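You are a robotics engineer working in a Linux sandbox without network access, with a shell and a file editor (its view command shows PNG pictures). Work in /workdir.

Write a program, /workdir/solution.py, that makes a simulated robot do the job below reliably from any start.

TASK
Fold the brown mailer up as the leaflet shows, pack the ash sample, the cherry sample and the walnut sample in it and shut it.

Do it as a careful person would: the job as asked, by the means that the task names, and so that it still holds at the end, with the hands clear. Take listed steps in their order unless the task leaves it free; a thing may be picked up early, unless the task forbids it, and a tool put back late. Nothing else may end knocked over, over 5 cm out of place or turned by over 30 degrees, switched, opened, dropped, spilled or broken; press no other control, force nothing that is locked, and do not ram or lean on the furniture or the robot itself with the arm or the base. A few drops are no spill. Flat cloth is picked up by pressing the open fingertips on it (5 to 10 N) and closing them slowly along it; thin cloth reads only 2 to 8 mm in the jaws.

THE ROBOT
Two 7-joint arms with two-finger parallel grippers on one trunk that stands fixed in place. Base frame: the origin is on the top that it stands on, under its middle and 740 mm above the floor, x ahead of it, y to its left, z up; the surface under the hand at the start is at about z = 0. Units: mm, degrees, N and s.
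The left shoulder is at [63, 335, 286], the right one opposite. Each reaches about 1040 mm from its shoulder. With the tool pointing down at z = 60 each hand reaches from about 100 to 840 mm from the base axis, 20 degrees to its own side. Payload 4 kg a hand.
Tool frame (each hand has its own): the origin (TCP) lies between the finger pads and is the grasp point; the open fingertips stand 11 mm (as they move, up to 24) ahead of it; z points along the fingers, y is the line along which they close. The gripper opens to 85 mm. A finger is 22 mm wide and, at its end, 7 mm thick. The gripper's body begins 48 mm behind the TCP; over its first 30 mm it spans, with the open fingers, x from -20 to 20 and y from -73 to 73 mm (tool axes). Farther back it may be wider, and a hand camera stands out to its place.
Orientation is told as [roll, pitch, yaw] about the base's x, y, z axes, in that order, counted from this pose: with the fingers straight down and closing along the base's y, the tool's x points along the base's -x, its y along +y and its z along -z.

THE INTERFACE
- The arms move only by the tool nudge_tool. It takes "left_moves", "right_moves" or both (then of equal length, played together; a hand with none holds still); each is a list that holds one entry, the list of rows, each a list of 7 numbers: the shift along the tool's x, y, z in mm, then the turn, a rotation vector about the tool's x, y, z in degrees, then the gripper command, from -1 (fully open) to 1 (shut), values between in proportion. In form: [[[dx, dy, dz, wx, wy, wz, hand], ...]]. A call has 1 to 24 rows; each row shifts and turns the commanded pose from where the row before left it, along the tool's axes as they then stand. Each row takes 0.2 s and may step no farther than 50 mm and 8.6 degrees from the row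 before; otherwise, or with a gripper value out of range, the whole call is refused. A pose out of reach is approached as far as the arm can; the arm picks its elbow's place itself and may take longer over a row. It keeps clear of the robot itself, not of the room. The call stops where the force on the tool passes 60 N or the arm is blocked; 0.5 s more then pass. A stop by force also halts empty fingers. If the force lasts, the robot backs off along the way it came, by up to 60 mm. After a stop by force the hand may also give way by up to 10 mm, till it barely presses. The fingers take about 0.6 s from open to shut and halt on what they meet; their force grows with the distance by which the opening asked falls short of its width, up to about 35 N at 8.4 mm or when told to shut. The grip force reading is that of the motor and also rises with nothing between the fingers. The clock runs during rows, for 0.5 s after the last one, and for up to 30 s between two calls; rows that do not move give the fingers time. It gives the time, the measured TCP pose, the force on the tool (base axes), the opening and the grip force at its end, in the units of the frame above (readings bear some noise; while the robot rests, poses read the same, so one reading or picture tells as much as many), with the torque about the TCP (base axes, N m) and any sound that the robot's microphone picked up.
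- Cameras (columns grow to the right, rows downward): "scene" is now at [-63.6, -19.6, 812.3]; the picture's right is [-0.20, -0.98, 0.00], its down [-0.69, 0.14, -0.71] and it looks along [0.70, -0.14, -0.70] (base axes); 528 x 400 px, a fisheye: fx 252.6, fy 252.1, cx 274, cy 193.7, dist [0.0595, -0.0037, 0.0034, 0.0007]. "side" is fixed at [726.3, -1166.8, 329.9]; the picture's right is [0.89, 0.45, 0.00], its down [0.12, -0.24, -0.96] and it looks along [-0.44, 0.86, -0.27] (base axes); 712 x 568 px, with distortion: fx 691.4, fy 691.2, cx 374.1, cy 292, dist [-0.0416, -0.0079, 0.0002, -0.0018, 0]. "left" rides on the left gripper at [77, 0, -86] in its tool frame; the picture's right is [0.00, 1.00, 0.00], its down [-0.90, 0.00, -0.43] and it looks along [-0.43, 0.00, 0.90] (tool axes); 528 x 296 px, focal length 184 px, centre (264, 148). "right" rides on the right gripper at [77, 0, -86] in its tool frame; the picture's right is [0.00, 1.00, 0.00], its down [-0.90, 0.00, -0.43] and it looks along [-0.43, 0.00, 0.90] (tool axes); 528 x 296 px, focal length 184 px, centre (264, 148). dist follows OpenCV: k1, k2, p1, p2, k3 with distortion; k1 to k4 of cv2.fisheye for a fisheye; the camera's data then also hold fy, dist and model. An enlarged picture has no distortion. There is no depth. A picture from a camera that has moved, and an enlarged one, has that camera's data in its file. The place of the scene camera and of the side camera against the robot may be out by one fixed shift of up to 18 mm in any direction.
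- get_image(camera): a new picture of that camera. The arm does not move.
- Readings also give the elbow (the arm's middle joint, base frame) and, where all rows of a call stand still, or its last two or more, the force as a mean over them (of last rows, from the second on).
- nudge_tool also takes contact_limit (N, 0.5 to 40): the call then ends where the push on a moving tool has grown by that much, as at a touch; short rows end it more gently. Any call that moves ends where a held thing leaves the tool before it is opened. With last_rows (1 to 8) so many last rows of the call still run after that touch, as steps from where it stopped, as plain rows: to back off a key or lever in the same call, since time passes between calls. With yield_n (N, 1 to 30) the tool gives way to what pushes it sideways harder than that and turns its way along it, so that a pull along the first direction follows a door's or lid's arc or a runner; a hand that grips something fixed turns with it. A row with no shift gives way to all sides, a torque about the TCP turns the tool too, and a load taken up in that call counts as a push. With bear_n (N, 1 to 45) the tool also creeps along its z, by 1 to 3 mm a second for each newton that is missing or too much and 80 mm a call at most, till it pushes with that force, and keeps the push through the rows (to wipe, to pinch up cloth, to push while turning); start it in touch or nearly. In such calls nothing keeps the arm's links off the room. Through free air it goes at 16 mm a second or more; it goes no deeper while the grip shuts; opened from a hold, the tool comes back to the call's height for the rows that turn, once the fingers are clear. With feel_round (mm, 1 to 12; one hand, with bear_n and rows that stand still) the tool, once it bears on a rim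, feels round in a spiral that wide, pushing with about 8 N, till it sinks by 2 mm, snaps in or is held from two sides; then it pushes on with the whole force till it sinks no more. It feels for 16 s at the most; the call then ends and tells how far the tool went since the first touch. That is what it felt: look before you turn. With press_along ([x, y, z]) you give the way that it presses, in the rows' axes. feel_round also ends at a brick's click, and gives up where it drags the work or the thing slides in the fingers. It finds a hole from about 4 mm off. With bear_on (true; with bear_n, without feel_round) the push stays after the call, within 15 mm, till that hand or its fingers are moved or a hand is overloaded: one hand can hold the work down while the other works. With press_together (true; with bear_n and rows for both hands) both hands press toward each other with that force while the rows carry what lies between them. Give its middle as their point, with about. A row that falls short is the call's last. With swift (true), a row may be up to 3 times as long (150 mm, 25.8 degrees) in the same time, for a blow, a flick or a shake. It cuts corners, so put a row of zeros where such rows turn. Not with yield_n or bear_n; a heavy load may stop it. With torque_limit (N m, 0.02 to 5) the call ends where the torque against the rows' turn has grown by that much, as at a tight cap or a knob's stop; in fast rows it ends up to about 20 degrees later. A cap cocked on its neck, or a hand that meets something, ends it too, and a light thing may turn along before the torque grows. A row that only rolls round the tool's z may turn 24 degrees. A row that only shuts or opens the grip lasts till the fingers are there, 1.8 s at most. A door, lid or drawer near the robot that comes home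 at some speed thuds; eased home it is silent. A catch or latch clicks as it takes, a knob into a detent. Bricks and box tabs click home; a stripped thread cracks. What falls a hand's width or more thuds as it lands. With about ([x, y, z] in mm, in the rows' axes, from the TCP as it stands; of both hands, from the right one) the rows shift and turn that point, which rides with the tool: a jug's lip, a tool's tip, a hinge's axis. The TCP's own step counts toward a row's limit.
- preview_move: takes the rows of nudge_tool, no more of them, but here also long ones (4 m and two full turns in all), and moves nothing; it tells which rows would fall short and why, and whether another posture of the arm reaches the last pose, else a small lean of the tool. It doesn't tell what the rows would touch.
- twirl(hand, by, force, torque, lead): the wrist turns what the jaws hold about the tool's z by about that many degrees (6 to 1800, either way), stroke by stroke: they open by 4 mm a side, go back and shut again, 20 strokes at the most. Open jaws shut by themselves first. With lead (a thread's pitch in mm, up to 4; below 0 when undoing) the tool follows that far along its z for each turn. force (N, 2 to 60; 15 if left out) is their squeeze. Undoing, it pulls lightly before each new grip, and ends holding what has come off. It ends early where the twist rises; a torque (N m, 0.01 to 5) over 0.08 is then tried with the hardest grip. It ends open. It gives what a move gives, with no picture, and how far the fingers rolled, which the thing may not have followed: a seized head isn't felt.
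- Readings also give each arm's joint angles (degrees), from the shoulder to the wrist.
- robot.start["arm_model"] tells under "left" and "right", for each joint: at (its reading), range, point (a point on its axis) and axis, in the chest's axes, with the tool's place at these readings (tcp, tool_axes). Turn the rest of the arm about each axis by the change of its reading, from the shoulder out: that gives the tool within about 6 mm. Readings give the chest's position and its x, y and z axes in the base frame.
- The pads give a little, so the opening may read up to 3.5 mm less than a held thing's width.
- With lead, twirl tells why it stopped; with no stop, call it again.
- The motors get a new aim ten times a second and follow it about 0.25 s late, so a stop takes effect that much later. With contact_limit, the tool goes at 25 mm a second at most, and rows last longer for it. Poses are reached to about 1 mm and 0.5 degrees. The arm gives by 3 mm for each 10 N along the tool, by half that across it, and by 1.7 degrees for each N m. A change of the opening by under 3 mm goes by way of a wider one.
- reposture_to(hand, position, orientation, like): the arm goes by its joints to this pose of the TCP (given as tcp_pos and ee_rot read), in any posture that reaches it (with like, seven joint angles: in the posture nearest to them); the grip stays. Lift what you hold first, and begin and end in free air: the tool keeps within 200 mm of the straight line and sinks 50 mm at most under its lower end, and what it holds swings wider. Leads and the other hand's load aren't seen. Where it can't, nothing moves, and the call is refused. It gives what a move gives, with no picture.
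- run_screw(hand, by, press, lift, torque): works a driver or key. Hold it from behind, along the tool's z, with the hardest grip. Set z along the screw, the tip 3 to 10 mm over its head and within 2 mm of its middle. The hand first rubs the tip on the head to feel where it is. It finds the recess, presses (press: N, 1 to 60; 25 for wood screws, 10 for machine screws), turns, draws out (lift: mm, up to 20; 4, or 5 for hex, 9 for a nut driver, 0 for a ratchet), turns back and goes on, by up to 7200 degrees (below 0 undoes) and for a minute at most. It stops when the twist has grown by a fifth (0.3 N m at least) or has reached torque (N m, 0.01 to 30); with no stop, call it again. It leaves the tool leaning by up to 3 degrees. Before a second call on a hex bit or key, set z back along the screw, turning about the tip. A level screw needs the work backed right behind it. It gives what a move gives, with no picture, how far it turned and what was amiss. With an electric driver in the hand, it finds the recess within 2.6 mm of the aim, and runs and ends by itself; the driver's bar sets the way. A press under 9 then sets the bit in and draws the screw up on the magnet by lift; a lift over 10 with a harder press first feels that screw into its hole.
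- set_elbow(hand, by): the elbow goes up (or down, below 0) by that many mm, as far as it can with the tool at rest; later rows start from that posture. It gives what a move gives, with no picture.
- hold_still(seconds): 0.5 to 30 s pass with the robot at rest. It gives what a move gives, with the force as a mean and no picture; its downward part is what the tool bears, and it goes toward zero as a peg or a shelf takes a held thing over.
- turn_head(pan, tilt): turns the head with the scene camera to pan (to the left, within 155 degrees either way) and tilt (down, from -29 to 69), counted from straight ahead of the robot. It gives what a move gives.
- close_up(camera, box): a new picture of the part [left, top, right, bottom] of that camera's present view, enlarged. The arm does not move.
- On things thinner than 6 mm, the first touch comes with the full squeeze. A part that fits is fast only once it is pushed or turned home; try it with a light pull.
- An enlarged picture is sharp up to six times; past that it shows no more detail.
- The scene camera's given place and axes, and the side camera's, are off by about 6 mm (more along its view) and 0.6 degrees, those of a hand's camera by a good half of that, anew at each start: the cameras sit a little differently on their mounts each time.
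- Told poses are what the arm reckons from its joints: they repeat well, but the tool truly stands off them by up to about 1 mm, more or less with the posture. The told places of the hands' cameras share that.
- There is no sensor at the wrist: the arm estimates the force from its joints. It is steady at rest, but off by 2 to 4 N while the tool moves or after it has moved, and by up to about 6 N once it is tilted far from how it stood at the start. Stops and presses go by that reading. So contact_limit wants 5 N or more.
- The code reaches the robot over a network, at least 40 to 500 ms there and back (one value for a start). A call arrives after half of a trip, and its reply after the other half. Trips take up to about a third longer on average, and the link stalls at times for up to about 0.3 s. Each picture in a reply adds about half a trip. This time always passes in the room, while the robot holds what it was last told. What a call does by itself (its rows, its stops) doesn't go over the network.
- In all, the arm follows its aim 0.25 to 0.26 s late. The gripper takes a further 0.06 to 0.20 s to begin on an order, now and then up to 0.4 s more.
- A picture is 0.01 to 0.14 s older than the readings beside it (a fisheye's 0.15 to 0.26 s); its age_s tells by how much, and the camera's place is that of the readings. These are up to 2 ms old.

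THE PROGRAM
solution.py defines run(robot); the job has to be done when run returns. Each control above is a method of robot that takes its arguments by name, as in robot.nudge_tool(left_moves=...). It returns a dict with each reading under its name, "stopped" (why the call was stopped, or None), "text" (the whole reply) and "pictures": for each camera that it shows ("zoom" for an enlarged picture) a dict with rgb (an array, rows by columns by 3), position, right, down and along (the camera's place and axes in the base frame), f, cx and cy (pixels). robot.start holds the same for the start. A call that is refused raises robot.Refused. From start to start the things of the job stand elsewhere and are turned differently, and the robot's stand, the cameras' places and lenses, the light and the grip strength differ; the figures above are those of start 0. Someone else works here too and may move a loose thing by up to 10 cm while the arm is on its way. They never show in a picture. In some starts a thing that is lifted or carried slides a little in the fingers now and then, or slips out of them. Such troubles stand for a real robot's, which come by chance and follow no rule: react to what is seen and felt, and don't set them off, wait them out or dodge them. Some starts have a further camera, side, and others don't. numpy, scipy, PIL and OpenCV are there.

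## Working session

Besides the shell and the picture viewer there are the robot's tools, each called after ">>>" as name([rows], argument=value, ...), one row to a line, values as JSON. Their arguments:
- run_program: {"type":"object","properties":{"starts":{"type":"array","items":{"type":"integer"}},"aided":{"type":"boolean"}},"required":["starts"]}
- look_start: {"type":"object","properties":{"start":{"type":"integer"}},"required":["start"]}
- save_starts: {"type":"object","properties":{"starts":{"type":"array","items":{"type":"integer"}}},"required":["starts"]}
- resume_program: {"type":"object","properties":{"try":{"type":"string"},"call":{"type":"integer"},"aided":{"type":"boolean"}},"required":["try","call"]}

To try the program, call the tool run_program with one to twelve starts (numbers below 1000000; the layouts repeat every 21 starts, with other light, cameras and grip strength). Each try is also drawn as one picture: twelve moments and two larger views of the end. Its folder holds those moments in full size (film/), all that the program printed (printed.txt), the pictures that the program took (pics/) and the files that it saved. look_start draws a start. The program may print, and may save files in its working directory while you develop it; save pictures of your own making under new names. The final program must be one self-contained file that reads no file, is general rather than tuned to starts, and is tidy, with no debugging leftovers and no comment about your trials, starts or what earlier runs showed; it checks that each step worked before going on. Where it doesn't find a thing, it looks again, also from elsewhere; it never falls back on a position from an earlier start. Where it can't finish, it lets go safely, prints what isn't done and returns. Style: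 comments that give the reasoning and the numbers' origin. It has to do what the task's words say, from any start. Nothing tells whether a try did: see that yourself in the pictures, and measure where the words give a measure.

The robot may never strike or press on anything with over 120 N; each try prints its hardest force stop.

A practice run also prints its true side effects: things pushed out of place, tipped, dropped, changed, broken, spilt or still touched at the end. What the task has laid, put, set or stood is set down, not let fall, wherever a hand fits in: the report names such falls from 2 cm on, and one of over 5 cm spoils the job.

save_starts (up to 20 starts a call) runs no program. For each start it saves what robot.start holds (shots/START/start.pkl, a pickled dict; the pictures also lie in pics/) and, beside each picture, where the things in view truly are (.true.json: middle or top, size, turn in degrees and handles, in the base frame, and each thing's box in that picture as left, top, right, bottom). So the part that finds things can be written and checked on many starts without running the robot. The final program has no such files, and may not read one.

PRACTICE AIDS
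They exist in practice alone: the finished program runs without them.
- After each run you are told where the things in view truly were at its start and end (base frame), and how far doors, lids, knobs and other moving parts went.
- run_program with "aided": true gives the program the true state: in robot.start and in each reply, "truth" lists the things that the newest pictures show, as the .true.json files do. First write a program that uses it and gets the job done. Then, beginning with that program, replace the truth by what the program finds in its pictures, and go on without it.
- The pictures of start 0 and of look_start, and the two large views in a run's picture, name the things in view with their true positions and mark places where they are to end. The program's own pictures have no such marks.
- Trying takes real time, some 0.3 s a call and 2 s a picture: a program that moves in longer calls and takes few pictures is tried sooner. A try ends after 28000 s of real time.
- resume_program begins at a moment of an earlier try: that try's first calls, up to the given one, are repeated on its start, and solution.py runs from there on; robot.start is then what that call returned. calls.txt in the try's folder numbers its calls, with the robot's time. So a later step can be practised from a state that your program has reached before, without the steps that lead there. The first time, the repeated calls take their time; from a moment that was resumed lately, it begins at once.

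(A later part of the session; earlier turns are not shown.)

>>> run_program(starts=[1,4,5,6,7,8,11,12,13,14,15,18], aided=true)

```text
start 1: the program ran to its end; ended at 816 s after 518 calls; force stops 0; side effects: none; picture: runs/061_start1/film.png
truly, at the start (base frame, mm): brown mailer middle [292.0, -469.0, 2.0], turned -57.0 degrees; ash sample middle [479.0, -772.0, 8.0], turned 53.0 degrees; brown mailer inside top [295.0, -467.0, 3.0], turned -57.0 degrees; cherry sample middle [510.0, -609.0, 8.0], turned -65.0 degrees; walnut sample middle [672.0, -452.0, 8.0], turned -139.0 degrees; brown mailer right inner wall middle [409.0, -647.0, 2.0], turned to 0.0 degrees (shut 90.0, open 0.0); brown mailer right wall top middle [389.0, -616.0, 2.0], turned to 0.0 degrees (shut 90.0, open 0.0); brown mailer right outer wall middle [368.0, -584.0, 2.0], turned to 0.0 degrees (shut 90.0, open 0.0); brown mailer right back ear middle [441.0, -523.0, 2.0], turned to 0.0 degrees (shut 90.0, open 0.0); brown mailer right front ear middle [283.0, -627.0, 2.0], turned to -0.0 degrees (shut 90.0, open 0.0); brown mailer right lid wing middle [516.0, -462.0, 2.0], turned to 0.0 degrees (shut 90.0, open 0.0); brown mailer back wall middle [372.0, -416.0, 2.0], turned to -0.0 degrees (shut 90.0, open 0.0); brown mailer front wall middle [212.0, -521.0, 2.0], turned to 0.0 degrees (shut 90.0, open 0.0); leaflet middle [582.0, -104.0, 133.0], turned -43.0 degrees; brown mailer lid middle [451.0, -364.0, 2.0], turned to -0.0 degrees (shut 90.0, open 0.0); brown mailer left lid wing middle [387.0, -266.0, 2.0], turned to 0.0 degrees (shut 90.0, open 0.0)
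truly, at the end (base frame, mm): brown mailer middle [462.0, -422.0, 2.0], turned 89.0 degrees; ash sample middle [454.0, -364.0, 11.0], turned -1.0 degrees; brown mailer inside top [458.0, -422.0, 3.0], turned 89.0 degrees; cherry sample middle [456.0, -481.0, 11.0], turned 0.0 degrees; walnut sample middle [455.0, -423.0, 11.0], turned 179.0 degrees; brown mailer right wall top middle [463.0, -322.0, 71.0], turned to 87.8 degrees (shut 90.0, open 0.0); brown mailer lid middle [455.0, -422.0, 68.0], turned to 96.6 degrees (shut 90.0, open 0.0); brown mailer right outer wall middle [463.0, -318.0, 36.0], turned to 89.6 degrees (shut 90.0, open 0.0); brown mailer right front ear middle [500.0, -322.0, 37.0], turned to 89.5 degrees (shut 90.0, open 0.0); brown mailer right inner wall middle [463.0, -326.0, 37.0], turned to 91.6 degrees (shut 90.0, open 0.0); brown mailer right lid wing middle [455.0, -330.0, 42.0], turned to 90.7 degrees (shut 90.0, open 0.0); leaflet middle [582.0, -104.0, 133.0], turned -43.0 degrees; brown mailer right back ear middle [426.0, -322.0, 37.0], turned to 89.5 degrees (shut 90.0, open 0.0); brown mailer left wall top middle [461.0, -522.0, 71.0], turned to 83.7 degrees (shut 90.0, open 0.0); brown mailer tuck flap middle [517.0, -423.0, 35.0], turned to 82.4 degrees (shut 90.0, open 0.0); brown mailer front wall middle [526.0, -423.0, 36.0], turned to 84.7 degrees (shut 90.0, open 0.0)
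truly, parts that move: brown mailer right inner wall turns from 90 (shut) to 0 (open) degrees: 0 at the start, -0.1 to 131.4 on the way, 91.6 at the end; brown mailer right wall top turns from 90 (shut) to 0 (open) degrees: 0 at the start, -0.2 to 91.5 on the way, 87.8 at the end; brown mailer right outer wall turns from 90 (shut) to 0 (open) degrees: 0 at the start, 0 to 90.6 on the way, 89.6 at the end; brown mailer right back ear turns from 90 (shut) to 0 (open) degrees: 0 at the start, -35.7 to 152.3 on the way, 89.5 at the end; brown mailer right front ear turns from 90 (shut) to 0 (open) degrees: -0 at the start, -14.8 to 154.9 on the way, 89.5 at the end; brown mailer right lid wing turns from 90 (shut) to 0 (open) degrees: 0 at the start, -0.5 to 152.8 on the way, 90.7 at the end; brown mailer back wall turns from 90 (shut) to 0 (open) degrees: -0 at the start, -0 to 148.9 on the way, 85.6 at the end; brown mailer front wall turns from 90 (shut) to 0 (open) degrees: 0 at the start, 0 to 142.1 on the way, 84.7 at the end

start 4: the program ran to its end; ended at 758 s after 460 calls; force stops 0; side effects: none; picture: runs/061_start4/film.png
truly, at the start (base frame, mm): brown mailer middle [315.0, -347.0, 2.0], turned 89.0 degrees; ash sample middle [493.0, -685.0, 8.0], turned -119.0 degrees; brown mailer inside top [311.0, -347.0, 3.0], turned 89.0 degrees; cherry sample middle [687.0, -565.0, 8.0], turned 4.0 degrees; walnut sample middle [568.0, -421.0, 8.0], turned 159.0 degrees; brown mailer left front ear middle [407.0, -476.0, 2.0], turned to -0.0 degrees (shut 90.0, open 0.0); brown mailer front wall middle [411.0, -349.0, 2.0], turned to 0.0 degrees (shut 90.0, open 0.0); brown mailer left outer wall middle [313.0, -485.0, 2.0],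 turned to 0.0 degrees (shut 90.0, open 0.0); brown mailer left wall top middle [312.0, -523.0, 2.0], turned to 0.0 degrees (shut 90.0, open 0.0); brown mailer left inner wall middle [311.0, -560.0, 2.0], turned to 0.0 degrees (shut 90.0, open 0.0); leaflet middle [581.0, -117.0, 133.0], turned -43.0 degrees; brown mailer right inner wall middle [319.0, -134.0, 2.0], turned to 0.0 degrees (shut 90.0, open 0.0); brown mailer left back ear middle [218.0, -473.0, 2.0], turned to 0.0 degrees (shut 90.0, open 0.0); brown mailer right wall top middle [319.0, -171.0, 2.0], turned to 0.0 degrees (shut 90.0, open 0.0); brown mailer right front ear middle [412.0, -221.0, 2.0], turned to -0.0 degrees (shut 90.0, open 0.0); brown mailer back wall middle [219.0, -345.0, 2.0], turned to -0.0 degrees (shut 90.0, open 0.0)
truly, at the end (base frame, mm): brown mailer middle [460.0, -423.0, 2.0], turned 89.0 degrees; ash sample middle [456.0, -363.0, 11.0], turned 0.0 degrees; brown mailer inside top [456.0, -423.0, 3.0], turned 89.0 degrees; cherry sample middle [453.0, -484.0, 11.0], turned -2.0 degrees; walnut sample middle [459.0, -423.0, 11.0], turned 179.0 degrees; brown mailer right wall top middle [462.0, -322.0, 71.0], turned to 87.5 degrees (shut 90.0, open 0.0); brown mailer lid middle [453.0, -422.0, 69.0], turned to 96.0 degrees (shut 90.0, open 0.0); brown mailer right outer wall middle [463.0, -319.0, 36.0], turned to 89.6 degrees (shut 90.0, open 0.0); brown mailer right front ear middle [500.0, -323.0, 37.0], turned to 89.5 degrees (shut 90.0, open 0.0); leaflet middle [581.0, -117.0, 133.0], turned -43.0 degrees; brown mailer right lid wing middle [455.0, -331.0, 43.0], turned to 90.2 degrees (shut 90.0, open 0.0); brown mailer right inner wall middle [462.0, -326.0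, 37.0], turned to 91.9 degrees (shut 90.0, open 0.0); brown mailer right back ear middle [426.0, -322.0, 37.0], turned to 89.5 degrees (shut 90.0, open 0.0); brown mailer left wall top middle [458.0, -523.0, 71.0], turned to 83.9 degrees (shut 90.0, open 0.0); brown mailer tuck flap middle [516.0, -424.0, 36.0], turned to 82.9 degrees (shut 90.0, open 0.0); brown mailer front wall middle [525.0, -424.0, 36.0], turned to 84.7 degrees (shut 90.0, open 0.0)
truly, parts that move: brown mailer left front ear turns from 90 (shut) to 0 (open) degrees: -0 at the start, -19.3 to 152.3 on the way, 89.5 at the end; brown mailer front wall turns from 90 (shut) to 0 (open) degrees: 0 at the start, 0 to 143.4 on the way, 84.7 at the end; brown mailer left outer wall turns from 90 (shut) to 0 (open) degrees: 0 at the start, 0 to 91.7 on the way, 89.6 at the end; brown mailer left wall top turns from 90 (shut) to 0 (open) degrees: 0 at the start, -0.5 to 91.1 on the way, 83.9 at the end; brown mailer left inner wall turns from 90 (shut) to 0 (open) degrees: 0 at the start, 0 to 127.6 on the way, 95.3 at the end; brown mailer right inner wall turns from 90 (shut) to 0 (open) degrees: 0 at the start, -0.1 to 129.8 on the way, 91.9 at the end; brown mailer left back ear turns from 90 (shut) to 0 (open) degrees: 0 at the start, -53.1 to 151.1 on the way, 89.5 at the end; brown mailer right wall top turns from 90 (shut) to 0 (open) degrees: 0 at the start, 0 to 91.3 on the way, 87.5 at the end

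start 5: the program ran to its end; ended at 1022 s after 489 calls; force stops 0; side effects: none; picture: runs/061_start5/film.png
truly, at the start (base frame, mm): brown mailer middle [250.0, -419.0, 2.0], turned -84.0 degrees; ash sample middle [497.0, -721.0, 8.0], turned 179.0 degrees; brown mailer inside top [254.0, -418.0, 3.0], turned -84.0 degrees; cherry sample middle [435.0, -623.0, 8.0], turned -47.0 degrees; walnut sample middle [661.0, -484.0, 8.0], turned 96.0 degrees; brown mailer right back ear middle [358.0, -535.0, 2.0], turned to 0.0 degrees (shut 90.0, open 0.0); brown mailer right lid wing middle [452.0, -515.0, 2.0], turned to 0.0 degrees (shut 90.0, open 0.0); leaflet middle [581.0, -106.0, 133.0], turned -46.0 degrees; brown mailer right outer wall middle [265.0, -556.0, 2.0], turned to 0.0 degrees (shut 90.0, open 0.0); brown mailer right wall top middle [269.0, -594.0, 2.0], turned to 0.0 degrees (shut 90.0, open 0.0); brown mailer right inner wall middle [273.0, -631.0, 2.0], turned to 0.0 degrees (shut 90.0, open 0.0); brown mailer back wall middle [345.0, -408.0, 2.0], turned to -0.0 degrees (shut 90.0, open 0.0); brown mailer lid middle [439.0, -398.0, 2.0], turned to -0.0 degrees (shut 90.0, open 0.0); brown mailer tuck flap middle [529.0, -388.0, 2.0], turned to -0.0 degrees (shut 90.0, open 0.0); brown mailer left inner wall middle [227.0, -207.0, 2.0], turned to 0.0 degrees (shut 90.0, open 0.0); brown mailer left back ear middle [330.0, -282.0, 2.0], turned to 0.0 degrees (shut 90.0, open 0.0)
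truly, at the end (base frame, mm): brown mailer middle [459.0, -423.0, 2.0], turned 89.0 degrees; ash sample middle [455.0, -364.0, 11.0], turned 178.0 degrees; brown mailer inside top [455.0, -423.0, 3.0], turned 89.0 degrees; cherry sample middle [454.0, -488.0, 11.0], turned -1.0 degrees; walnut sample middle [451.0, -426.0, 11.0], turned 179.0 degrees; brown mailer right wall top middle [461.0, -323.0, 71.0], turned to 87.1 degrees (shut 90.0, open 0.0); brown mailer lid middle [452.0, -423.0, 69.0], turned to 96.3 degrees (shut 90.0, open 0.0); brown mailer right outer wall middle [461.0, -320.0, 36.0], turned to 89.6 degrees (shut 90.0, open 0.0); brown mailer right front ear middle [498.0, -324.0, 37.0], turned to 89.5 degrees (shut 90.0, open 0.0); brown mailer right lid wing middle [453.0, -331.0, 43.0], turned to 90.1 degrees (shut 90.0, open 0.0); brown mailer right inner wall middle [461.0, -327.0, 37.0], turned to 92.3 degrees (shut 90.0, open 0.0); leaflet middle [581.0, -106.0, 133.0], turned -46.0 degrees; brown mailer right back ear middle [424.0, -323.0, 37.0], turned to 89.5 degrees (shut 90.0, open 0.0); brown mailer left wall top middle [458.0, -523.0, 71.0], turned to 85.6 degrees (shut 90.0, open 0.0); brown mailer tuck flap middle [515.0, -424.0, 36.0], turned to 82.6 degrees (shut 90.0, open 0.0); brown mailer front wall middle [524.0, -424.0, 36.0], turned to 84.6 degrees (shut 90.0, open 0.0)
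truly, parts that move: brown mailer right back ear turns from 90 (shut) to 0 (open) degrees: 0 at the start, -55.3 to 154 on the way, 89.5 at the end; brown mailer right lid wing turns from 90 (shut) to 0 (open) degrees: 0 at the start, 0 to 151.9 on the way, 90.1 at the end; brown mailer right outer wall turns from 90 (shut) to 0 (open) degrees: 0 at the start, 0 to 90.6 on the way, 89.6 at the end; brown mailer right wall top turns from 90 (shut) to 0 (open) degrees: 0 at the start, 0 to 91 on the way, 87.1 at the end; brown mailer right inner wall turns from 90 (shut) to 0 (open) degrees: 0 at the start, -0.1 to 128.9 on the way, 92.3 at the end; brown mailer back wall turns from 90 (shut) to 0 (open) degrees: -0 at the start, -0 to 154.1 on the way, 85.4 at the end; brown mailer lid turns from 90 (shut) to 0 (open) degrees: -0 at the start, -76.1 to 96.3 on the way, 96.3 at the end; brown mailer tuck flap turns from 90 (shut) to 0 (open) degrees: -0 at the start, -0 to 101.2 on the way, 82.6 at the end

start 6: the program ran to its end; ended at 950 s after 489 calls; force stops 0; side effects: none; picture: runs/061_start6/film.png
truly, at the start (base frame, mm): brown mailer middle [288.0, -393.0, 2.0], turned -80.0 degrees; ash sample middle [420.0, -694.0, 8.0], turned 10.0 degrees; brown mailer inside top [292.0, -392.0, 3.0], turned -80.0 degrees; cherry sample middle [515.0, -591.0, 8.0], turned -83.0 degrees; walnut sample middle [635.0, -537.0, 8.0], turned 85.0 degrees; leaflet middle [589.0, -114.0, 133.0], turned -46.0 degrees; brown mailer right back ear middle [403.0, -502.0, 2.0], turned to 0.0 degrees (shut 90.0, open 0.0); brown mailer right lid wing middle [496.0, -476.0, 2.0], turned to 0.0 degrees (shut 90.0, open 0.0); brown mailer right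 inner wall middle [325.0, -602.0, 2.0], turned to 0.0 degrees (shut 90.0, open 0.0); brown mailer right wall top middle [318.0, -566.0, 2.0], turned to 0.0 degrees (shut 90.0, open 0.0); brown mailer left inner wall middle [251.0, -183.0, 2.0], turned to 0.0 degrees (shut 90.0, open 0.0); brown mailer right outer wall middle [312.0, -529.0, 2.0], turned to 0.0 degrees (shut 90.0, open 0.0); brown mailer left back ear middle [359.0, -251.0, 2.0], turned to 0.0 degrees (shut 90.0, open 0.0); brown mailer left wall top middle [257.0, -219.0, 2.0], turned to 0.0 degrees (shut 90.0, open 0.0); brown mailer left lid wing middle [455.0, -243.0, 2.0], turned to 0.0 degrees (shut 90.0, open 0.0); brown mailer left outer wall middle [264.0, -257.0, 2.0], turned to 0.0 degrees (shut 90.0, open 0.0)
truly, at the end (base frame, mm): brown mailer middle [460.0, -422.0, 2.0], turned 89.0 degrees; ash sample middle [454.0, -368.0, 11.0], turned -1.0 degrees; brown mailer inside top [456.0, -422.0, 3.0], turned 89.0 degrees; cherry sample middle [455.0, -475.0, 11.0], turned -1.0 degrees; walnut sample middle [454.0, -421.0, 11.0], turned 180.0 degrees; brown mailer right wall top middle [462.0, -322.0, 71.0], turned to 87.3 degrees (shut 90.0, open 0.0); brown mailer lid middle [452.0, -422.0, 69.0], turned to 96.3 degrees (shut 90.0, open 0.0); brown mailer right outer wall middle [462.0, -319.0, 36.0], turned to 89.6 degrees (shut 90.0, open 0.0); brown mailer right front ear middle [499.0, -323.0, 37.0], turned to 89.5 degrees (shut 90.0, open 0.0); brown mailer right lid wing middle [453.0, -331.0, 44.0], turned to 90.8 degrees (shut 90.0, open 0.0); brown mailer right inner wall middle [462.0, -326.0, 37.0], turned to 92.1 degrees (shut 90.0, open 0.0); leaflet middle [589.0, -114.0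, 133.0], turned -46.0 degrees; brown mailer right back ear middle [424.0, -322.0, 37.0], turned to 89.5 degrees (shut 90.0, open 0.0); brown mailer left wall top middle [459.0, -523.0, 71.0], turned to 85.8 degrees (shut 90.0, open 0.0); brown mailer tuck flap middle [515.0, -423.0, 38.0], turned to 82.4 degrees (shut 90.0, open 0.0); brown mailer front wall middle [525.0, -423.0, 36.0], turned to 84.7 degrees (shut 90.0, open 0.0)
truly, parts that move: brown mailer right back ear turns from 90 (shut) to 0 (open) degrees: 0 at the start, -44.1 to 154 on the way, 89.5 at the end; brown mailer right lid wing turns from 90 (shut) to 0 (open) degrees: 0 at the start, -0.7 to 152.8 on the way, 90.8 at the end; brown mailer right inner wall turns from 90 (shut) to 0 (open) degrees: 0 at the start, -0.1 to 130.1 on the way, 92.1 at the end; brown mailer right wall top turns from 90 (shut) to 0 (open) degrees: 0 at the start, -0.1 to 91.5 on the way, 87.3 at the end; brown mailer left inner wall turns from 90 (shut) to 0 (open) degrees: 0 at the start, 0 to 124 on the way, 93.4 at the end; brown mailer right outer wall turns from 90 (shut) to 0 (open) degrees: 0 at the start, -0.1 to 90.6 on the way, 89.6 at the end; brown mailer left back ear turns from 90 (shut) to 0 (open) degrees: 0 at the start, -44.1 to 149.8 on the way, 89.5 at the end; brown mailer left wall top turns from 90 (shut) to 0 (open) degrees: 0 at the start, -0.3 to 90.9 on the way, 85.8 at the end

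start 7: the program ran to its end; ended at 773 s after 487 calls; force stops 0; side effects: none; picture: runs/061_start7/film.png
truly, at the start (base frame, mm): brown mailer middle [252.0, -449.0, 2.0], turned -17.0 degrees; ash sample middle [477.0, -656.0, 8.0], turned -103.0 degrees; brown mailer inside top [254.0, -445.0, 3.0], turned -17.0 degrees; cherry sample middle [586.0, -574.0, 8.0], turned 127.0 degrees; walnut sample middle [685.0, -492.0, 8.0], turned -4.0 degrees; leaflet middle [595.0, -131.0, 133.0], turned -49.0 degrees; brown mailer right inner wall middle [456.0, -512.0, 2.0], turned to 0.0 degrees (shut 90.0, open 0.0); brown mailer right wall top middle [420.0, -501.0, 2.0], turned to 0.0 degrees (shut 90.0, open 0.0); brown mailer right outer wall middle [384.0, -490.0, 2.0], turned to 0.0 degrees (shut 90.0, open 0.0); brown mailer right front ear middle [346.0, -577.0, 2.0], turned to -0.0 degrees (shut 90.0, open 0.0); brown mailer right back ear middle [402.0, -396.0, 2.0], turned to 0.0 degrees (shut 90.0, open 0.0); brown mailer front wall middle [224.0, -540.0, 2.0], turned to 0.0 degrees (shut 90.0, open 0.0); brown mailer tuck flap middle [336.0, -180.0, 2.0], turned to -0.0 degrees (shut 90.0, open 0.0); brown mailer right lid wing middle [422.0, -302.0, 2.0], turned to 0.0 degrees (shut 90.0, open 0.0); brown mailer back wall middle [281.0, -357.0, 2.0], turned to -0.0 degrees (shut 90.0, open 0.0); brown mailer lid middle [309.0, -267.0, 2.0], turned to -0.0 degrees (shut 90.0, open 0.0)
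truly, at the end (base frame, mm): brown mailer middle [460.0, -423.0, 2.0], turned 89.0 degrees; ash sample middle [456.0, -368.0, 11.0], turned 0.0 degrees; brown mailer inside top [456.0, -423.0, 3.0], turned 89.0 degrees; cherry sample middle [454.0, -480.0, 11.0], turned 179.0 degrees; walnut sample middle [457.0, -424.0, 11.0], turned -1.0 degrees; brown mailer right wall top middle [462.0, -323.0, 71.0], turned to 87.8 degrees (shut 90.0, open 0.0); brown mailer lid middle [452.0, -423.0, 69.0], turned to 96.4 degrees (shut 90.0, open 0.0); brown mailer right outer wall middle [462.0, -320.0, 36.0], turned to 89.6 degrees (shut 90.0, open 0.0); brown mailer right front ear middle [499.0, -324.0, 37.0], turned to 89.5 degrees (shut 90.0, open 0.0); leaflet middle [595.0, -131.0, 133.0], turned -49.0 degrees; brown mailer right lid wing middle [454.0, -332.0, 43.0], turned to 91.5 degrees (shut 90.0, open 0.0); brown mailer right inner wall middle [462.0, -327.0, 37.0], turned to 91.6 degrees (shut 90.0, open 0.0); brown mailer right back ear middle [425.0, -322.0, 37.0], turned to 89.5 degrees (shut 90.0, open 0.0); brown mailer left wall top middle [459.0, -523.0, 71.0], turned to 85.7 degrees (shut 90.0, open 0.0); brown mailer tuck flap middle [515.0, -424.0, 37.0], turned to 82.3 degrees (shut 90.0, open 0.0); brown mailer front wall middle [525.0, -424.0, 36.0], turned to 84.7 degrees (shut 90.0, open 0.0)
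truly, parts that move: brown mailer right inner wall turns from 90 (shut) to 0 (open) degrees: 0 at the start, 0 to 128.7 on the way, 91.6 at the end; brown mailer right wall top turns from 90 (shut) to 0 (open) degrees: 0 at the start, -0.1 to 91.5 on the way, 87.8 at the end; brown mailer right outer wall turns from 90 (shut) to 0 (open) degrees: 0 at the start, 0 to 90.6 on the way, 89.6 at the end; brown mailer right front ear turns from 90 (shut) to 0 (open) degrees: -0 at the start, -18 to 151 on the way, 89.5 at the end; brown mailer right back ear turns from 90 (shut) to 0 (open) degrees: 0 at the start, -53.6 to 154.1 on the way, 89.5 at the end; brown mailer front wall turns from 90 (shut) to 0 (open) degrees: 0 at the start, -0.1 to 143 on the way, 84.7 at the end; brown mailer tuck flap turns from 90 (shut) to 0 (open) degrees: -0 at the start, -0 to 101.4 on the way, 82.3 at the end; brown mailer right lid wing turns from 90 (shut) to 0 (open) degrees: 0 at the start, -0.7 to 154.3 on the way, 91.5 at the end

start 8: the program ran to its end; ended at 848 s after 476 calls; force stops 0; side effects: none; picture: runs/061_start8/film.png
truly, at the start (base frame, mm): brown mailer middle [266.0, -433.0, 2.0], turned -46.0 degrees; ash sample middle [454.0, -733.0, 8.0], turned 140.0 degrees; brown mailer inside top [269.0, -430.0, 3.0], turned -46.0 degrees; cherry sample middle [536.0, -610.0, 8.0], turned 72.0 degrees; walnut sample middle [582.0, -474.0, 8.0], turned 31.0 degrees; leaflet middle [576.0, -130.0, 133.0], turned -43.0 degrees; brown mailer right back ear middle [423.0, -460.0, 2.0], turned to 0.0 degrees (shut 90.0, open 0.0); brown mailer right inner wall middle [414.0, -587.0, 2.0], turned to 0.0 degrees (shut 90.0, open 0.0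); brown mailer right wall top middle [388.0, -560.0, 2.0], turned to 0.0 degrees (shut 90.0, open 0.0); brown mailer right outer wall middle [362.0, -533.0, 2.0], turned to 0.0 degrees (shut 90.0, open 0.0); brown mailer tuck flap middle [470.0, -239.0, 2.0], turned to -0.0 degrees (shut 90.0, open 0.0); brown mailer right lid wing middle [486.0, -386.0, 2.0], turned to 0.0 degrees (shut 90.0, open 0.0); brown mailer left lid wing middle [323.0, -216.0, 2.0], turned to 0.0 degrees (shut 90.0, open 0.0); brown mailer right front ear middle [286.0, -591.0, 2.0], turned to -0.0 degrees (shut 90.0, open 0.0); brown mailer lid middle [404.0, -301.0, 2.0], turned to -0.0 degrees (shut 90.0, open 0.0); brown mailer back wall middle [336.0, -367.0, 2.0], turned to -0.0 degrees (shut 90.0, open 0.0)
truly, at the end (base frame, mm): brown mailer middle [462.0, -426.0, 2.0], turned 88.0 degrees; ash sample middle [456.0, -365.0, 11.0], turned 180.0 degrees; brown mailer inside top [458.0, -425.0, 3.0], turned 88.0 degrees; cherry sample middle [454.0, -487.0, 11.0], turned 179.0 degrees; walnut sample middle [460.0, -425.0, 11.0], turned -2.0 degrees; brown mailer right wall top middle [464.0, -325.0, 71.0], turned to 87.7 degrees (shut 90.0, open 0.0); leaflet middle [576.0, -130.0, 133.0], turned -43.0 degrees; brown mailer lid middle [453.0, -425.0, 68.0], turned to 97.6 degrees (shut 90.0, open 0.0); brown mailer right outer wall middle [464.0, -322.0, 36.0], turned to 89.6 degrees (shut 90.0, open 0.0); brown mailer right front ear middle [502.0, -327.0, 37.0], turned to 89.5 degrees (shut 90.0, open 0.0); brown mailer right inner wall middle [464.0, -329.0, 37.0], turned to 91.7 degrees (shut 90.0, open 0.0); brown mailer right lid wing middle [455.0, -334.0, 42.0], turned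 to 91.6 degrees (shut 90.0, open 0.0); brown mailer right back ear middle [427.0, -324.0, 37.0], turned to 89.5 degrees (shut 90.0, open 0.0); brown mailer left wall top middle [459.0, -526.0, 71.0], turned to 83.9 degrees (shut 90.0, open 0.0); brown mailer tuck flap middle [517.0, -427.0, 35.0], turned to 81.2 degrees (shut 90.0, open 0.0); brown mailer front wall middle [526.0, -427.0, 36.0], turned to 84.5 degrees (shut 90.0, open 0.0)
truly, parts that move: brown mailer right back ear turns from 90 (shut) to 0 (open) degrees: 0 at the start, -61.7 to 155.3 on the way, 89.5 at the end; brown mailer right inner wall turns from 90 (shut) to 0 (open) degrees: 0 at the start, 0 to 131.9 on the way, 91.7 at the end; brown mailer right wall top turns from 90 (shut) to 0 (open) degrees: 0 at the start, 0 to 91.3 on the way, 87.7 at the end; brown mailer right outer wall turns from 90 (shut) to 0 (open) degrees: 0 at the start, -0.3 to 90.6 on the way, 89.6 at the end; brown mailer tuck flap turns from 90 (shut) to 0 (open) degrees: -0 at the start, -0 to 101 on the way, 81.2 at the end; brown mailer right lid wing turns from 90 (shut) to 0 (open) degrees: 0 at the start, -0.5 to 154.2 on the way, 91.6 at the end; brown mailer left lid wing turns from 90 (shut) to 0 (open) degrees: 0 at the start, -0.1 to 153.2 on the way, 90.7 at the end; brown mailer right front ear turns from 90 (shut) to 0 (open) degrees: -0 at the start, -2.6 to 152.5 on the way, 89.5 at the end

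start 11: the program ran to its end; ended at 781 s after 490 calls; force stops 0; side effects: none; picture: runs/061_start11/film.png
truly, at the start (base frame, mm): brown mailer middle [277.0, -393.0, 2.0], turned -52.0 degrees; ash sample middle [683.0, -525.0, 8.0], turned -151.0 degrees; brown mailer inside top [280.0, -390.0, 3.0], turned -52.0 degrees; cherry sample middle [585.0, -438.0, 8.0], turned 93.0 degrees; walnut sample middle [429.0, -671.0, 8.0], turned -97.0 degrees; leaflet middle [628.0, -149.0, 133.0], turned -42.0 degrees; brown mailer right inner wall middle [408.0, -561.0, 2.0], turned to 0.0 degrees (shut 90.0, open 0.0); brown mailer right wall top middle [385.0, -531.0, 2.0], turned to 0.0 degrees (shut 90.0, open 0.0); brown mailer right outer wall middle [362.0, -502.0, 2.0], turned to 0.0 degrees (shut 90.0, open 0.0); brown mailer right back ear middle [430.0, -435.0, 2.0], turned to 0.0 degrees (shut 90.0, open 0.0); brown mailer right front ear middle [281.0, -552.0, 2.0], turned to -0.0 degrees (shut 90.0, open 0.0); brown mailer right lid wing middle [500.0, -368.0, 2.0], turned to 0.0 degrees (shut 90.0, open 0.0); brown mailer tuck flap middle [499.0, -220.0, 2.0], turned to -0.0 degrees (shut 90.0, open 0.0); brown mailer left lid wing middle [355.0, -182.0, 2.0], turned to 0.0 degrees (shut 90.0, open 0.0); brown mailer back wall middle [353.0, -334.0, 2.0], turned to -0.0 degrees (shut 90.0, open 0.0); brown mailer lid middle [427.0, -276.0, 2.0], turned to -0.0 degrees (shut 90.0, open 0.0)
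truly, at the end (base frame, mm): brown mailer middle [461.0, -423.0, 2.0], turned 89.0 degrees; ash sample middle [456.0, -361.0, 11.0], turned 180.0 degrees; brown mailer inside top [457.0, -423.0, 3.0], turned 89.0 degrees; cherry sample middle [455.0, -487.0, 11.0], turned 180.0 degrees; walnut sample middle [453.0, -421.0, 11.0], turned 0.0 degrees; brown mailer right wall top middle [462.0, -323.0, 71.0], turned to 87.4 degrees (shut 90.0, open 0.0); brown mailer lid middle [453.0, -423.0, 70.0], turned to 95.4 degrees (shut 90.0, open 0.0); brown mailer right outer wall middle [462.0, -319.0, 36.0], turned to 89.6 degrees (shut 90.0, open 0.0); brown mailer right front ear middle [499.0, -323.0, 37.0], turned to 89.5 degrees (shut 90.0, open 0.0); brown mailer right lid wing middle [454.0, -331.0, 44.0], turned to 90.6 degrees (shut 90.0, open 0.0); brown mailer right inner wall middle [462.0, -326.0, 37.0], turned to 92.0 degrees (shut 90.0, open 0.0); brown mailer right back ear middle [425.0, -322.0, 37.0], turned to 89.5 degrees (shut 90.0, open 0.0); brown mailer left wall top middle [459.0, -523.0, 71.0], turned to 83.3 degrees (shut 90.0, open 0.0); leaflet middle [628.0, -149.0, 133.0], turned -42.0 degrees; brown mailer tuck flap middle [516.0, -424.0, 39.0], turned to 83.2 degrees (shut 90.0, open 0.0); brown mailer front wall middle [525.0, -424.0, 36.0], turned to 84.7 degrees (shut 90.0, open 0.0)
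truly, parts that move: brown mailer right inner wall turns from 90 (shut) to 0 (open) degrees: 0 at the start, 0 to 130.2 on the way, 92 at the end; brown mailer right wall top turns from 90 (shut) to 0 (open) degrees: 0 at the start, -0.1 to 91.6 on the way, 87.4 at the end; brown mailer right outer wall turns from 90 (shut) to 0 (open) degrees: 0 at the start, -0.1 to 90.5 on the way, 89.6 at the end; brown mailer right back ear turns from 90 (shut) to 0 (open) degrees: 0 at the start, -58.9 to 154 on the way, 89.5 at the end; brown mailer right front ear turns from 90 (shut) to 0 (open) degrees: -0 at the start, -17.5 to 151.7 on the way, 89.5 at the end; brown mailer right lid wing turns from 90 (shut) to 0 (open) degrees: 0 at the start, -0.3 to 152.9 on the way, 90.6 at the end; brown mailer tuck flap turns from 90 (shut) to 0 (open) degrees: -0 at the start, -0 to 101.4 on the way, 83.2 at the end; brown mailer left lid wing turns from 90 (shut) to 0 (open) degrees: 0 at the start, 0 to 152.7 on the way, 90.4 at the end

start 12: the program ran to its end; ended at 923 s after 487 calls; force stops 0; side effects: none; picture: runs/061_start12/film.png
truly, at the start (base frame, mm): brown mailer middle [266.0, -427.0, 2.0], turned -40.0 degrees; ash sample middle [477.0, -697.0, 8.0], turned -18.0 degrees; brown mailer inside top [268.0, -424.0, 3.0], turned -40.0 degrees; cherry sample middle [539.0, -580.0, 8.0], turned 66.0 degrees; walnut sample middle [555.0, -421.0, 8.0], turned 25.0 degrees; leaflet middle [535.0, -64.0, 133.0], turned -47.0 degrees; brown mailer right back ear middle [424.0, -437.0, 2.0], turned to 0.0 degrees (shut 90.0, open 0.0); brown mailer right wall top middle [401.0, -540.0, 2.0], turned to 0.0 degrees (shut 90.0, open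 0.0); brown mailer right outer wall middle [372.0, -516.0, 2.0], turned to 0.0 degrees (shut 90.0, open 0.0); brown mailer right inner wall middle [429.0, -564.0, 2.0], turned to 0.0 degrees (shut 90.0, open 0.0); brown mailer right lid wing middle [478.0, -356.0, 2.0], turned to 0.0 degrees (shut 90.0, open 0.0); brown mailer back wall middle [327.0, -354.0, 2.0], turned to -0.0 degrees (shut 90.0, open 0.0); brown mailer right front ear middle [303.0, -582.0, 2.0], turned to -0.0 degrees (shut 90.0, open 0.0); brown mailer lid middle [388.0, -281.0, 2.0], turned to -0.0 degrees (shut 90.0, open 0.0); brown mailer tuck flap middle [446.0, -212.0, 2.0], turned to -0.0 degrees (shut 90.0, open 0.0); brown mailer front wall middle [204.0, -501.0, 2.0], turned to 0.0 degrees (shut 90.0, open 0.0)
truly, at the end (base frame, mm): brown mailer middle [462.0, -423.0, 2.0], turned 89.0 degrees; ash sample middle [456.0, -367.0, 11.0], turned 1.0 degrees; brown mailer inside top [458.0, -422.0, 3.0], turned 89.0 degrees; cherry sample middle [455.0, -472.0, 11.0], turned 180.0 degrees; walnut sample middle [458.0, -422.0, 11.0], turned -1.0 degrees; brown mailer right wall top middle [463.0, -322.0, 71.0], turned to 87.6 degrees (shut 90.0, open 0.0); brown mailer lid middle [455.0, -422.0, 69.0], turned to 96.2 degrees (shut 90.0, open 0.0); brown mailer right outer wall middle [463.0, -319.0, 36.0], turned to 89.6 degrees (shut 90.0, open 0.0); brown mailer right front ear middle [500.0, -323.0, 37.0], turned to 89.5 degrees (shut 90.0, open 0.0); brown mailer right inner wall middle [463.0, -326.0, 37.0], turned to 91.8 degrees (shut 90.0, open 0.0); brown mailer right lid wing middle [456.0, -331.0, 43.0], turned to 91.2 degrees (shut 90.0, open 0.0); brown mailer right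 back ear middle [426.0, -322.0, 37.0], turned to 89.5 degrees (shut 90.0, open 0.0); brown mailer left wall top middle [461.0, -523.0, 71.0], turned to 83.7 degrees (shut 90.0, open 0.0); leaflet middle [535.0, -64.0, 133.0], turned -47.0 degrees; brown mailer tuck flap middle [518.0, -423.0, 36.0], turned to 82.7 degrees (shut 90.0, open 0.0); brown mailer front wall middle [527.0, -423.0, 36.0], turned to 84.7 degrees (shut 90.0, open 0.0)
truly, parts that move: brown mailer right back ear turns from 90 (shut) to 0 (open) degrees: 0 at the start, -47.1 to 153.9 on the way, 89.5 at the end; brown mailer right wall top turns from 90 (shut) to 0 (open) degrees: 0 at the start, -0.1 to 91.8 on the way, 87.6 at the end; brown mailer right outer wall turns from 90 (shut) to 0 (open) degrees: 0 at the start, 0 to 90.6 on the way, 89.6 at the end; brown mailer right inner wall turns from 90 (shut) to 0 (open) degrees: 0 at the start, -0.1 to 129.4 on the way, 91.8 at the end; brown mailer right lid wing turns from 90 (shut) to 0 (open) degrees: 0 at the start, -0.2 to 153.4 on the way, 91.2 at the end; brown mailer back wall turns from 90 (shut) to 0 (open) degrees: -0 at the start, -0 to 151.8 on the way, 85.2 at the end; brown mailer right front ear turns from 90 (shut) to 0 (open) degrees: -0 at the start, -21.9 to 151.7 on the way, 89.5 at the end; brown mailer lid turns from 90 (shut) to 0 (open) degrees: -0 at the start, -73.3 to 96.9 on the way, 96.2 at the end

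start 13: the program ran to its end; ended at 788 s after 505 calls; force stops 0; side effects: none; picture: runs/061_start13/film.png
truly, at the start (base frame, mm): brown mailer middle [208.0, -481.0, 2.0], turned -43.0 degrees; ash sample middle [659.0, -436.0, 8.0], turned 161.0 degrees; brown mailer inside top [210.0, -479.0, 3.0], turned -43.0 degrees; cherry sample middle [504.0, -452.0, 8.0], turned 78.0 degrees; walnut sample middle [475.0, -675.0, 8.0], turned -133.0 degrees; leaflet middle [568.0, -108.0, 133.0], turned -42.0 degrees; brown mailer right back ear middle [366.0, -498.0, 2.0], turned to 0.0 degrees (shut 90.0, open 0.0); brown mailer right lid wing middle [424.0, -421.0, 2.0], turned to 0.0 degrees (shut 90.0, open 0.0); brown mailer right wall top middle [337.0, -600.0, 2.0], turned to 0.0 degrees (shut 90.0, open 0.0); brown mailer right outer wall middle [309.0, -575.0, 2.0], turned to 0.0 degrees (shut 90.0, open 0.0); brown mailer right inner wall middle [365.0, -626.0, 2.0], turned to 0.0 degrees (shut 90.0, open 0.0); brown mailer back wall middle [273.0, -411.0, 2.0], turned to -0.0 degrees (shut 90.0, open 0.0); brown mailer lid middle [337.0, -341.0, 2.0], turned to -0.0 degrees (shut 90.0, open 0.0); brown mailer tuck flap middle [398.0, -274.0, 2.0], turned to -0.0 degrees (shut 90.0, open 0.0); brown mailer right front ear middle [238.0, -637.0, 2.0], turned to -0.0 degrees (shut 90.0, open 0.0); brown mailer left lid wing middle [250.0, -261.0, 2.0], turned to 0.0 degrees (shut 90.0, open 0.0)
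truly, at the end (base frame, mm): brown mailer middle [462.0, -424.0, 2.0], turned 89.0 degrees; ash sample middle [458.0, -364.0, 11.0], turned 179.0 degrees; brown mailer inside top [458.0, -424.0, 3.0], turned 89.0 degrees; cherry sample middle [458.0, -484.0, 11.0], turned -180.0 degrees; walnut sample middle [457.0, -425.0, 11.0], turned 179.0 degrees; brown mailer right wall top middle [463.0, -324.0, 71.0], turned to 88.4 degrees (shut 90.0, open 0.0); brown mailer lid middle [455.0, -424.0, 72.0], turned to 93.6 degrees (shut 90.0, open 0.0); leaflet middle [568.0, -108.0, 133.0], turned -42.0 degrees; brown mailer right outer wall middle [463.0, -321.0, 36.0], turned to 89.6 degrees (shut 90.0, open 0.0); brown mailer right lid wing middle [457.0, -332.0, 46.0], turned to 90.0 degrees (shut 90.0, open 0.0); brown mailer right front ear middle [500.0, -324.0, 37.0], turned to 89.5 degrees (shut 90.0, open 0.0); brown mailer right inner wall middle [463.0, -328.0, 37.0], turned to 91.0 degrees (shut 90.0, open 0.0); brown mailer right back ear middle [426.0, -324.0, 37.0], turned to 89.5 degrees (shut 90.0, open 0.0); brown mailer left wall top middle [461.0, -524.0, 71.0], turned to 85.0 degrees (shut 90.0, open 0.0); brown mailer tuck flap middle [518.0, -425.0, 42.0], turned to 84.8 degrees (shut 90.0, open 0.0); brown mailer front wall middle [527.0, -425.0, 36.0], turned to 84.7 degrees (shut 90.0, open 0.0)
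truly, parts that move: brown mailer right back ear turns from 90 (shut) to 0 (open) degrees: 0 at the start, -52.8 to 153.3 on the way, 89.5 at the end; brown mailer right lid wing turns from 90 (shut) to 0 (open) degrees: 0 at the start, -0.4 to 151.8 on the way, 90 at the end; brown mailer right wall top turns from 90 (shut) to 0 (open) degrees: 0 at the start, -0.1 to 91.5 on the way, 88.4 at the end; brown mailer right outer wall turns from 90 (shut) to 0 (open) degrees: 0 at the start, 0 to 90.6 on the way, 89.6 at the end; brown mailer right inner wall turns from 90 (shut) to 0 (open) degrees: 0 at the start, -0.1 to 128.7 on the way, 91 at the end; brown mailer back wall turns from 90 (shut) to 0 (open) degrees: -0 at the start, -0 to 153.3 on the way, 85.3 at the end; brown mailer lid turns from 90 (shut) to 0 (open) degrees: -0 at the start, -75.9 to 93.6 on the way, 93.6 at the end; brown mailer tuck flap turns from 90 (shut) to 0 (open) degrees: -0 at the start, -0.3 to 101 on the way, 84.8 at the end

start 14: the program ran to its end; ended at 878 s after 507 calls; force stops 0; side effects: none; picture: runs/061_start14/film.png
truly, at the start (base frame, mm): brown mailer middle [249.0, -394.0, 2.0], turned -53.0 degrees; ash sample middle [485.0, -612.0, 8.0], turned 75.0 degrees; brown mailer inside top [252.0, -392.0, 3.0], turned -53.0 degrees; cherry sample middle [467.0, -492.0, 8.0], turned -130.0 degrees; walnut sample middle [546.0, -727.0, 8.0], turned -121.0 degrees; leaflet middle [568.0, -115.0, 133.0], turned -49.0 degrees; brown mailer right inner wall middle [377.0, -565.0, 2.0], turned to 0.0 degrees (shut 90.0, open 0.0); brown mailer right wall top middle [354.0, -535.0, 2.0], turned to 0.0 degrees (shut 90.0, open 0.0); brown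 mailer right outer wall middle [332.0, -505.0, 2.0], turned to 0.0 degrees (shut 90.0, open 0.0); brown mailer right back ear middle [401.0, -440.0, 2.0], turned to 0.0 degrees (shut 90.0, open 0.0); brown mailer left lid wing middle [331.0, -186.0, 2.0], turned to 0.0 degrees (shut 90.0, open 0.0); brown mailer right lid wing middle [473.0, -374.0, 2.0], turned to 0.0 degrees (shut 90.0, open 0.0); brown mailer right front ear middle [250.0, -553.0, 2.0], turned to -0.0 degrees (shut 90.0, open 0.0); brown mailer tuck flap middle [474.0, -226.0, 2.0], turned to -0.0 degrees (shut 90.0, open 0.0); brown mailer left back ear middle [248.0, -236.0, 2.0], turned to 0.0 degrees (shut 90.0, open 0.0); brown mailer lid middle [402.0, -280.0, 2.0], turned to -0.0 degrees (shut 90.0, open 0.0)
truly, at the end (base frame, mm): brown mailer middle [460.0, -424.0, 2.0], turned 89.0 degrees; ash sample middle [455.0, -370.0, 11.0], turned -179.0 degrees; brown mailer inside top [456.0, -424.0, 3.0], turned 89.0 degrees; cherry sample middle [455.0, -483.0, 11.0], turned 180.0 degrees; walnut sample middle [460.0, -426.0, 11.0], turned 179.0 degrees; brown mailer right wall top middle [461.0, -324.0, 71.0], turned to 85.1 degrees (shut 90.0, open 0.0); brown mailer lid middle [453.0, -424.0, 70.0], turned to 94.7 degrees (shut 90.0, open 0.0); leaflet middle [568.0, -115.0, 133.0], turned -49.0 degrees; brown mailer right outer wall middle [461.0, -321.0, 36.0], turned to 89.6 degrees (shut 90.0, open 0.0); brown mailer right front ear middle [498.0, -325.0, 37.0], turned to 89.5 degrees (shut 90.0, open 0.0); brown mailer right lid wing middle [454.0, -332.0, 44.0], turned to 90.2 degrees (shut 90.0, open 0.0); brown mailer right inner wall middle [461.0, -328.0, 37.0], turned to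 94.3 degrees (shut 90.0, open 0.0); brown mailer right back ear middle [425.0, -324.0, 37.0], turned to 89.5 degrees (shut 90.0, open 0.0); brown mailer left wall top middle [459.0, -525.0, 71.0], turned to 83.3 degrees (shut 90.0, open 0.0); brown mailer tuck flap middle [516.0, -425.0, 39.0], turned to 84.0 degrees (shut 90.0, open 0.0); brown mailer front wall middle [525.0, -425.0, 36.0], turned to 84.6 degrees (shut 90.0, open 0.0)
truly, parts that move: brown mailer right inner wall turns from 90 (shut) to 0 (open) degrees: 0 at the start, -0.1 to 128.4 on the way, 94.3 at the end; brown mailer right wall top turns from 90 (shut) to 0 (open) degrees: 0 at the start, -0.1 to 91.3 on the way, 85.1 at the end; brown mailer right outer wall turns from 90 (shut) to 0 (open) degrees: 0 at the start, 0 to 90.6 on the way, 89.6 at the end; brown mailer right back ear turns from 90 (shut) to 0 (open) degrees: 0 at the start, -51.9 to 152.9 on the way, 89.5 at the end; brown mailer left lid wing turns from 90 (shut) to 0 (open) degrees: 0 at the start, 0 to 151.7 on the way, 89.7 at the end; brown mailer right lid wing turns from 90 (shut) to 0 (open) degrees: 0 at the start, -0.6 to 152.1 on the way, 90.2 at the end; brown mailer right front ear turns from 90 (shut) to 0 (open) degrees: -0 at the start, -18.4 to 153.4 on the way, 89.5 at the end; brown mailer tuck flap turns from 90 (shut) to 0 (open) degrees: -0 at the start, -0 to 101.6 on the way, 84 at the end

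start 15: the program ran to its end; ended at 791 s after 495 calls; force stops 0; side effects: none; picture: runs/061_start15/film.png
truly, at the start (base frame, mm): brown mailer middle [303.0, -323.0, 2.0], turned 60.0 degrees; ash sample middle [381.0, -592.0, 8.0], turned 131.0 degrees; brown mailer inside top [300.0, -321.0, 3.0], turned 60.0 degrees; cherry sample middle [463.0, -476.0, 8.0], turned -87.0 degrees; walnut sample middle [625.0, -433.0, 8.0], turned 79.0 degrees; leaflet middle [491.0, -12.0, 133.0], turned -44.0 degrees; brown mailer left front ear middle [322.0, -481.0, 2.0], turned to -0.0 degrees (shut 90.0, open 0.0); brown mailer right inner wall middle [410.0, -138.0, 2.0], turned to 0.0 degrees (shut 90.0, open 0.0); brown mailer right wall top middle [391.0, -170.0, 2.0], turned to 0.0 degrees (shut 90.0, open 0.0); brown mailer front wall middle [386.0, -371.0, 2.0], turned to 0.0 degrees (shut 90.0, open 0.0); brown mailer left wall top middle [215.0, -475.0, 2.0], turned to 0.0 degrees (shut 90.0, open 0.0); brown mailer left inner wall middle [197.0, -507.0, 2.0], turned to 0.0 degrees (shut 90.0, open 0.0); brown mailer left outer wall middle [234.0, -442.0, 2.0], turned to 0.0 degrees (shut 90.0, open 0.0); brown mailer right outer wall middle [372.0, -203.0, 2.0], turned to 0.0 degrees (shut 90.0, open 0.0); brown mailer right front ear middle [449.0, -260.0, 2.0], turned to -0.0 degrees (shut 90.0, open 0.0); brown mailer right back ear middle [285.0, -165.0, 2.0], turned to 0.0 degrees (shut 90.0, open 0.0)
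truly, at the end (base frame, mm): brown mailer middle [461.0, -425.0, 2.0], turned 89.0 degrees; ash sample middle [456.0, -365.0, 11.0], turned 179.0 degrees; brown mailer inside top [457.0, -425.0, 3.0], turned 89.0 degrees; cherry sample middle [456.0, -488.0, 11.0], turned 0.0 degrees; walnut sample middle [455.0, -427.0, 11.0], turned 179.0 degrees; brown mailer right wall top middle [462.0, -325.0, 71.0], turned to 88.6 degrees (shut 90.0, open 0.0); brown mailer lid middle [454.0, -425.0, 68.0], turned to 96.1 degrees (shut 90.0, open 0.0); brown mailer right outer wall middle [462.0, -321.0, 36.0], turned to 89.6 degrees (shut 90.0, open 0.0); brown mailer right front ear middle [499.0, -325.0, 37.0], turned to 89.5 degrees (shut 90.0, open 0.0); brown mailer right inner wall middle [462.0, -328.0, 37.0], turned to 90.8 degrees (shut 90.0, open 0.0); brown mailer right lid wing middle [455.0, -333.0, 42.0], turned to 91.2 degrees (shut 90.0, open 0.0); brown mailer right back ear middle [426.0, -324.0, 37.0], turned to 89.5 degrees (shut 90.0, open 0.0); brown mailer left wall top middle [459.0, -525.0, 71.0], turned to 83.3 degrees (shut 90.0, open 0.0); brown mailer tuck flap middle [516.0, -426.0, 35.0], turned to 82.9 degrees (shut 90.0, open 0.0); brown mailer front wall middle [525.0, -426.0, 36.0], turned to 84.7 degrees (shut 90.0, open 0.0); brown mailer left lid wing middle [452.0, -517.0, 42.0], turned to 90.1 degrees (shut 90.0, open 0.0)
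truly, parts that move: brown mailer left front ear turns from 90 (shut) to 0 (open) degrees: -0 at the start, -20.3 to 152.2 on the way, 89.5 at the end; brown mailer right inner wall turns from 90 (shut) to 0 (open) degrees: 0 at the start, 0 to 129.6 on the way, 90.8 at the end; brown mailer right wall top turns from 90 (shut) to 0 (open) degrees: 0 at the start, -0.1 to 91.9 on the way, 88.6 at the end; brown mailer front wall turns from 90 (shut) to 0 (open) degrees: 0 at the start, 0 to 143.8 on the way, 84.7 at the end; brown mailer left wall top turns from 90 (shut) to 0 (open) degrees: 0 at the start, -0.5 to 91.3 on the way, 83.3 at the end; brown mailer left inner wall turns from 90 (shut) to 0 (open) degrees: 0 at the start, 0 to 127.6 on the way, 96 at the end; brown mailer left outer wall turns from 90 (shut) to 0 (open) degrees: 0 at the start, 0 to 90.7 on the way, 89.6 at the end; brown mailer right outer wall turns from 90 (shut) to 0 (open) degrees: 0 at the start, 0 to 90.6 on the way, 89.6 at the end

start 18: the program ran to its end; ended at 1047 s after 521 calls; force stops 0; side effects: none; picture: runs/061_start18/film.png
truly, at the start (base frame, mm): brown mailer middle [241.0, -415.0, 2.0], turned -35.0 degrees; ash sample middle [375.0, -664.0, 8.0], turned 126.0 degrees; brown mailer inside top [243.0, -411.0, 3.0], turned -35.0 degrees; cherry sample middle [552.0, -578.0, 8.0], turned 98.0 degrees; walnut sample middle [621.0, -485.0, 8.0], turned 121.0 degrees; leaflet middle [570.0, -111.0, 133.0], turned -44.0 degrees; brown mailer right inner wall middle [415.0, -537.0, 2.0], turned to 0.0 degrees (shut 90.0, open 0.0); brown mailer right wall top middle [385.0, -516.0, 2.0], turned to 0.0 degrees (shut 90.0, open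 0.0); brown mailer right outer wall middle [354.0, -494.0, 2.0], turned to 0.0 degrees (shut 90.0, open 0.0); brown mailer right front ear middle [291.0, -565.0, 2.0], turned to -0.0 degrees (shut 90.0, open 0.0); brown mailer tuck flap middle [403.0, -184.0, 2.0], turned to -0.0 degrees (shut 90.0, open 0.0); brown mailer right back ear middle [400.0, -410.0, 2.0], turned to 0.0 degrees (shut 90.0, open 0.0); brown mailer right lid wing middle [447.0, -326.0, 2.0], turned to 0.0 degrees (shut 90.0, open 0.0); brown mailer lid middle [350.0, -259.0, 2.0], turned to -0.0 degrees (shut 90.0, open 0.0); brown mailer front wall middle [186.0, -493.0, 2.0], turned to 0.0 degrees (shut 90.0, open 0.0); brown mailer back wall middle [296.0, -336.0, 2.0], turned to -0.0 degrees (shut 90.0, open 0.0)
truly, at the end (base frame, mm): brown mailer middle [461.0, -423.0, 2.0], turned 89.0 degrees; ash sample middle [456.0, -372.0, 11.0], turned 179.0 degrees; brown mailer inside top [457.0, -423.0, 3.0], turned 89.0 degrees; cherry sample middle [455.0, -476.0, 11.0], turned 179.0 degrees; walnut sample middle [459.0, -424.0, 11.0], turned 180.0 degrees; brown mailer right wall top middle [462.0, -323.0, 71.0], turned to 87.5 degrees (shut 90.0, open 0.0); brown mailer lid middle [453.0, -423.0, 68.0], turned to 96.7 degrees (shut 90.0, open 0.0); leaflet middle [570.0, -111.0, 133.0], turned -44.0 degrees; brown mailer right outer wall middle [462.0, -320.0, 36.0], turned to 89.6 degrees (shut 90.0, open 0.0); brown mailer right front ear middle [499.0, -324.0, 37.0], turned to 89.5 degrees (shut 90.0, open 0.0); brown mailer right inner wall middle [462.0, -327.0, 37.0], turned to 91.9 degrees (shut 90.0, open 0.0); brown mailer right lid wing middle [454.0, -332.0, 42.0], turned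 to 91.1 degrees (shut 90.0, open 0.0); brown mailer right back ear middle [426.0, -323.0, 37.0], turned to 89.5 degrees (shut 90.0, open 0.0); brown mailer left wall top middle [459.0, -524.0, 71.0], turned to 84.7 degrees (shut 90.0, open 0.0); brown mailer tuck flap middle [516.0, -424.0, 35.0], turned to 82.1 degrees (shut 90.0, open 0.0); brown mailer front wall middle [525.0, -424.0, 36.0], turned to 84.6 degrees (shut 90.0, open 0.0)
truly, parts that move: brown mailer right inner wall turns from 90 (shut) to 0 (open) degrees: 0 at the start, -0.1 to 131.1 on the way, 91.9 at the end; brown mailer right wall top turns from 90 (shut) to 0 (open) degrees: 0 at the start, -0.1 to 91.1 on the way, 87.5 at the end; brown mailer right outer wall turns from 90 (shut) to 0 (open) degrees: 0 at the start, 0 to 90.6 on the way, 89.6 at the end; brown mailer right front ear turns from 90 (shut) to 0 (open) degrees: -0 at the start, -18.6 to 152 on the way, 89.5 at the end; brown mailer tuck flap turns from 90 (shut) to 0 (open) degrees: -0 at the start, -0 to 101.6 on the way, 82.1 at the end; brown mailer right back ear turns from 90 (shut) to 0 (open) degrees: 0 at the start, -43.2 to 155.5 on the way, 89.5 at the end; brown mailer right lid wing turns from 90 (shut) to 0 (open) degrees: 0 at the start, -0.7 to 154 on the way, 91.1 at the end; brown mailer lid turns from 90 (shut) to 0 (open) degrees: -0 at the start, -73.1 to 96.8 on the way, 96.7 at the end
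```

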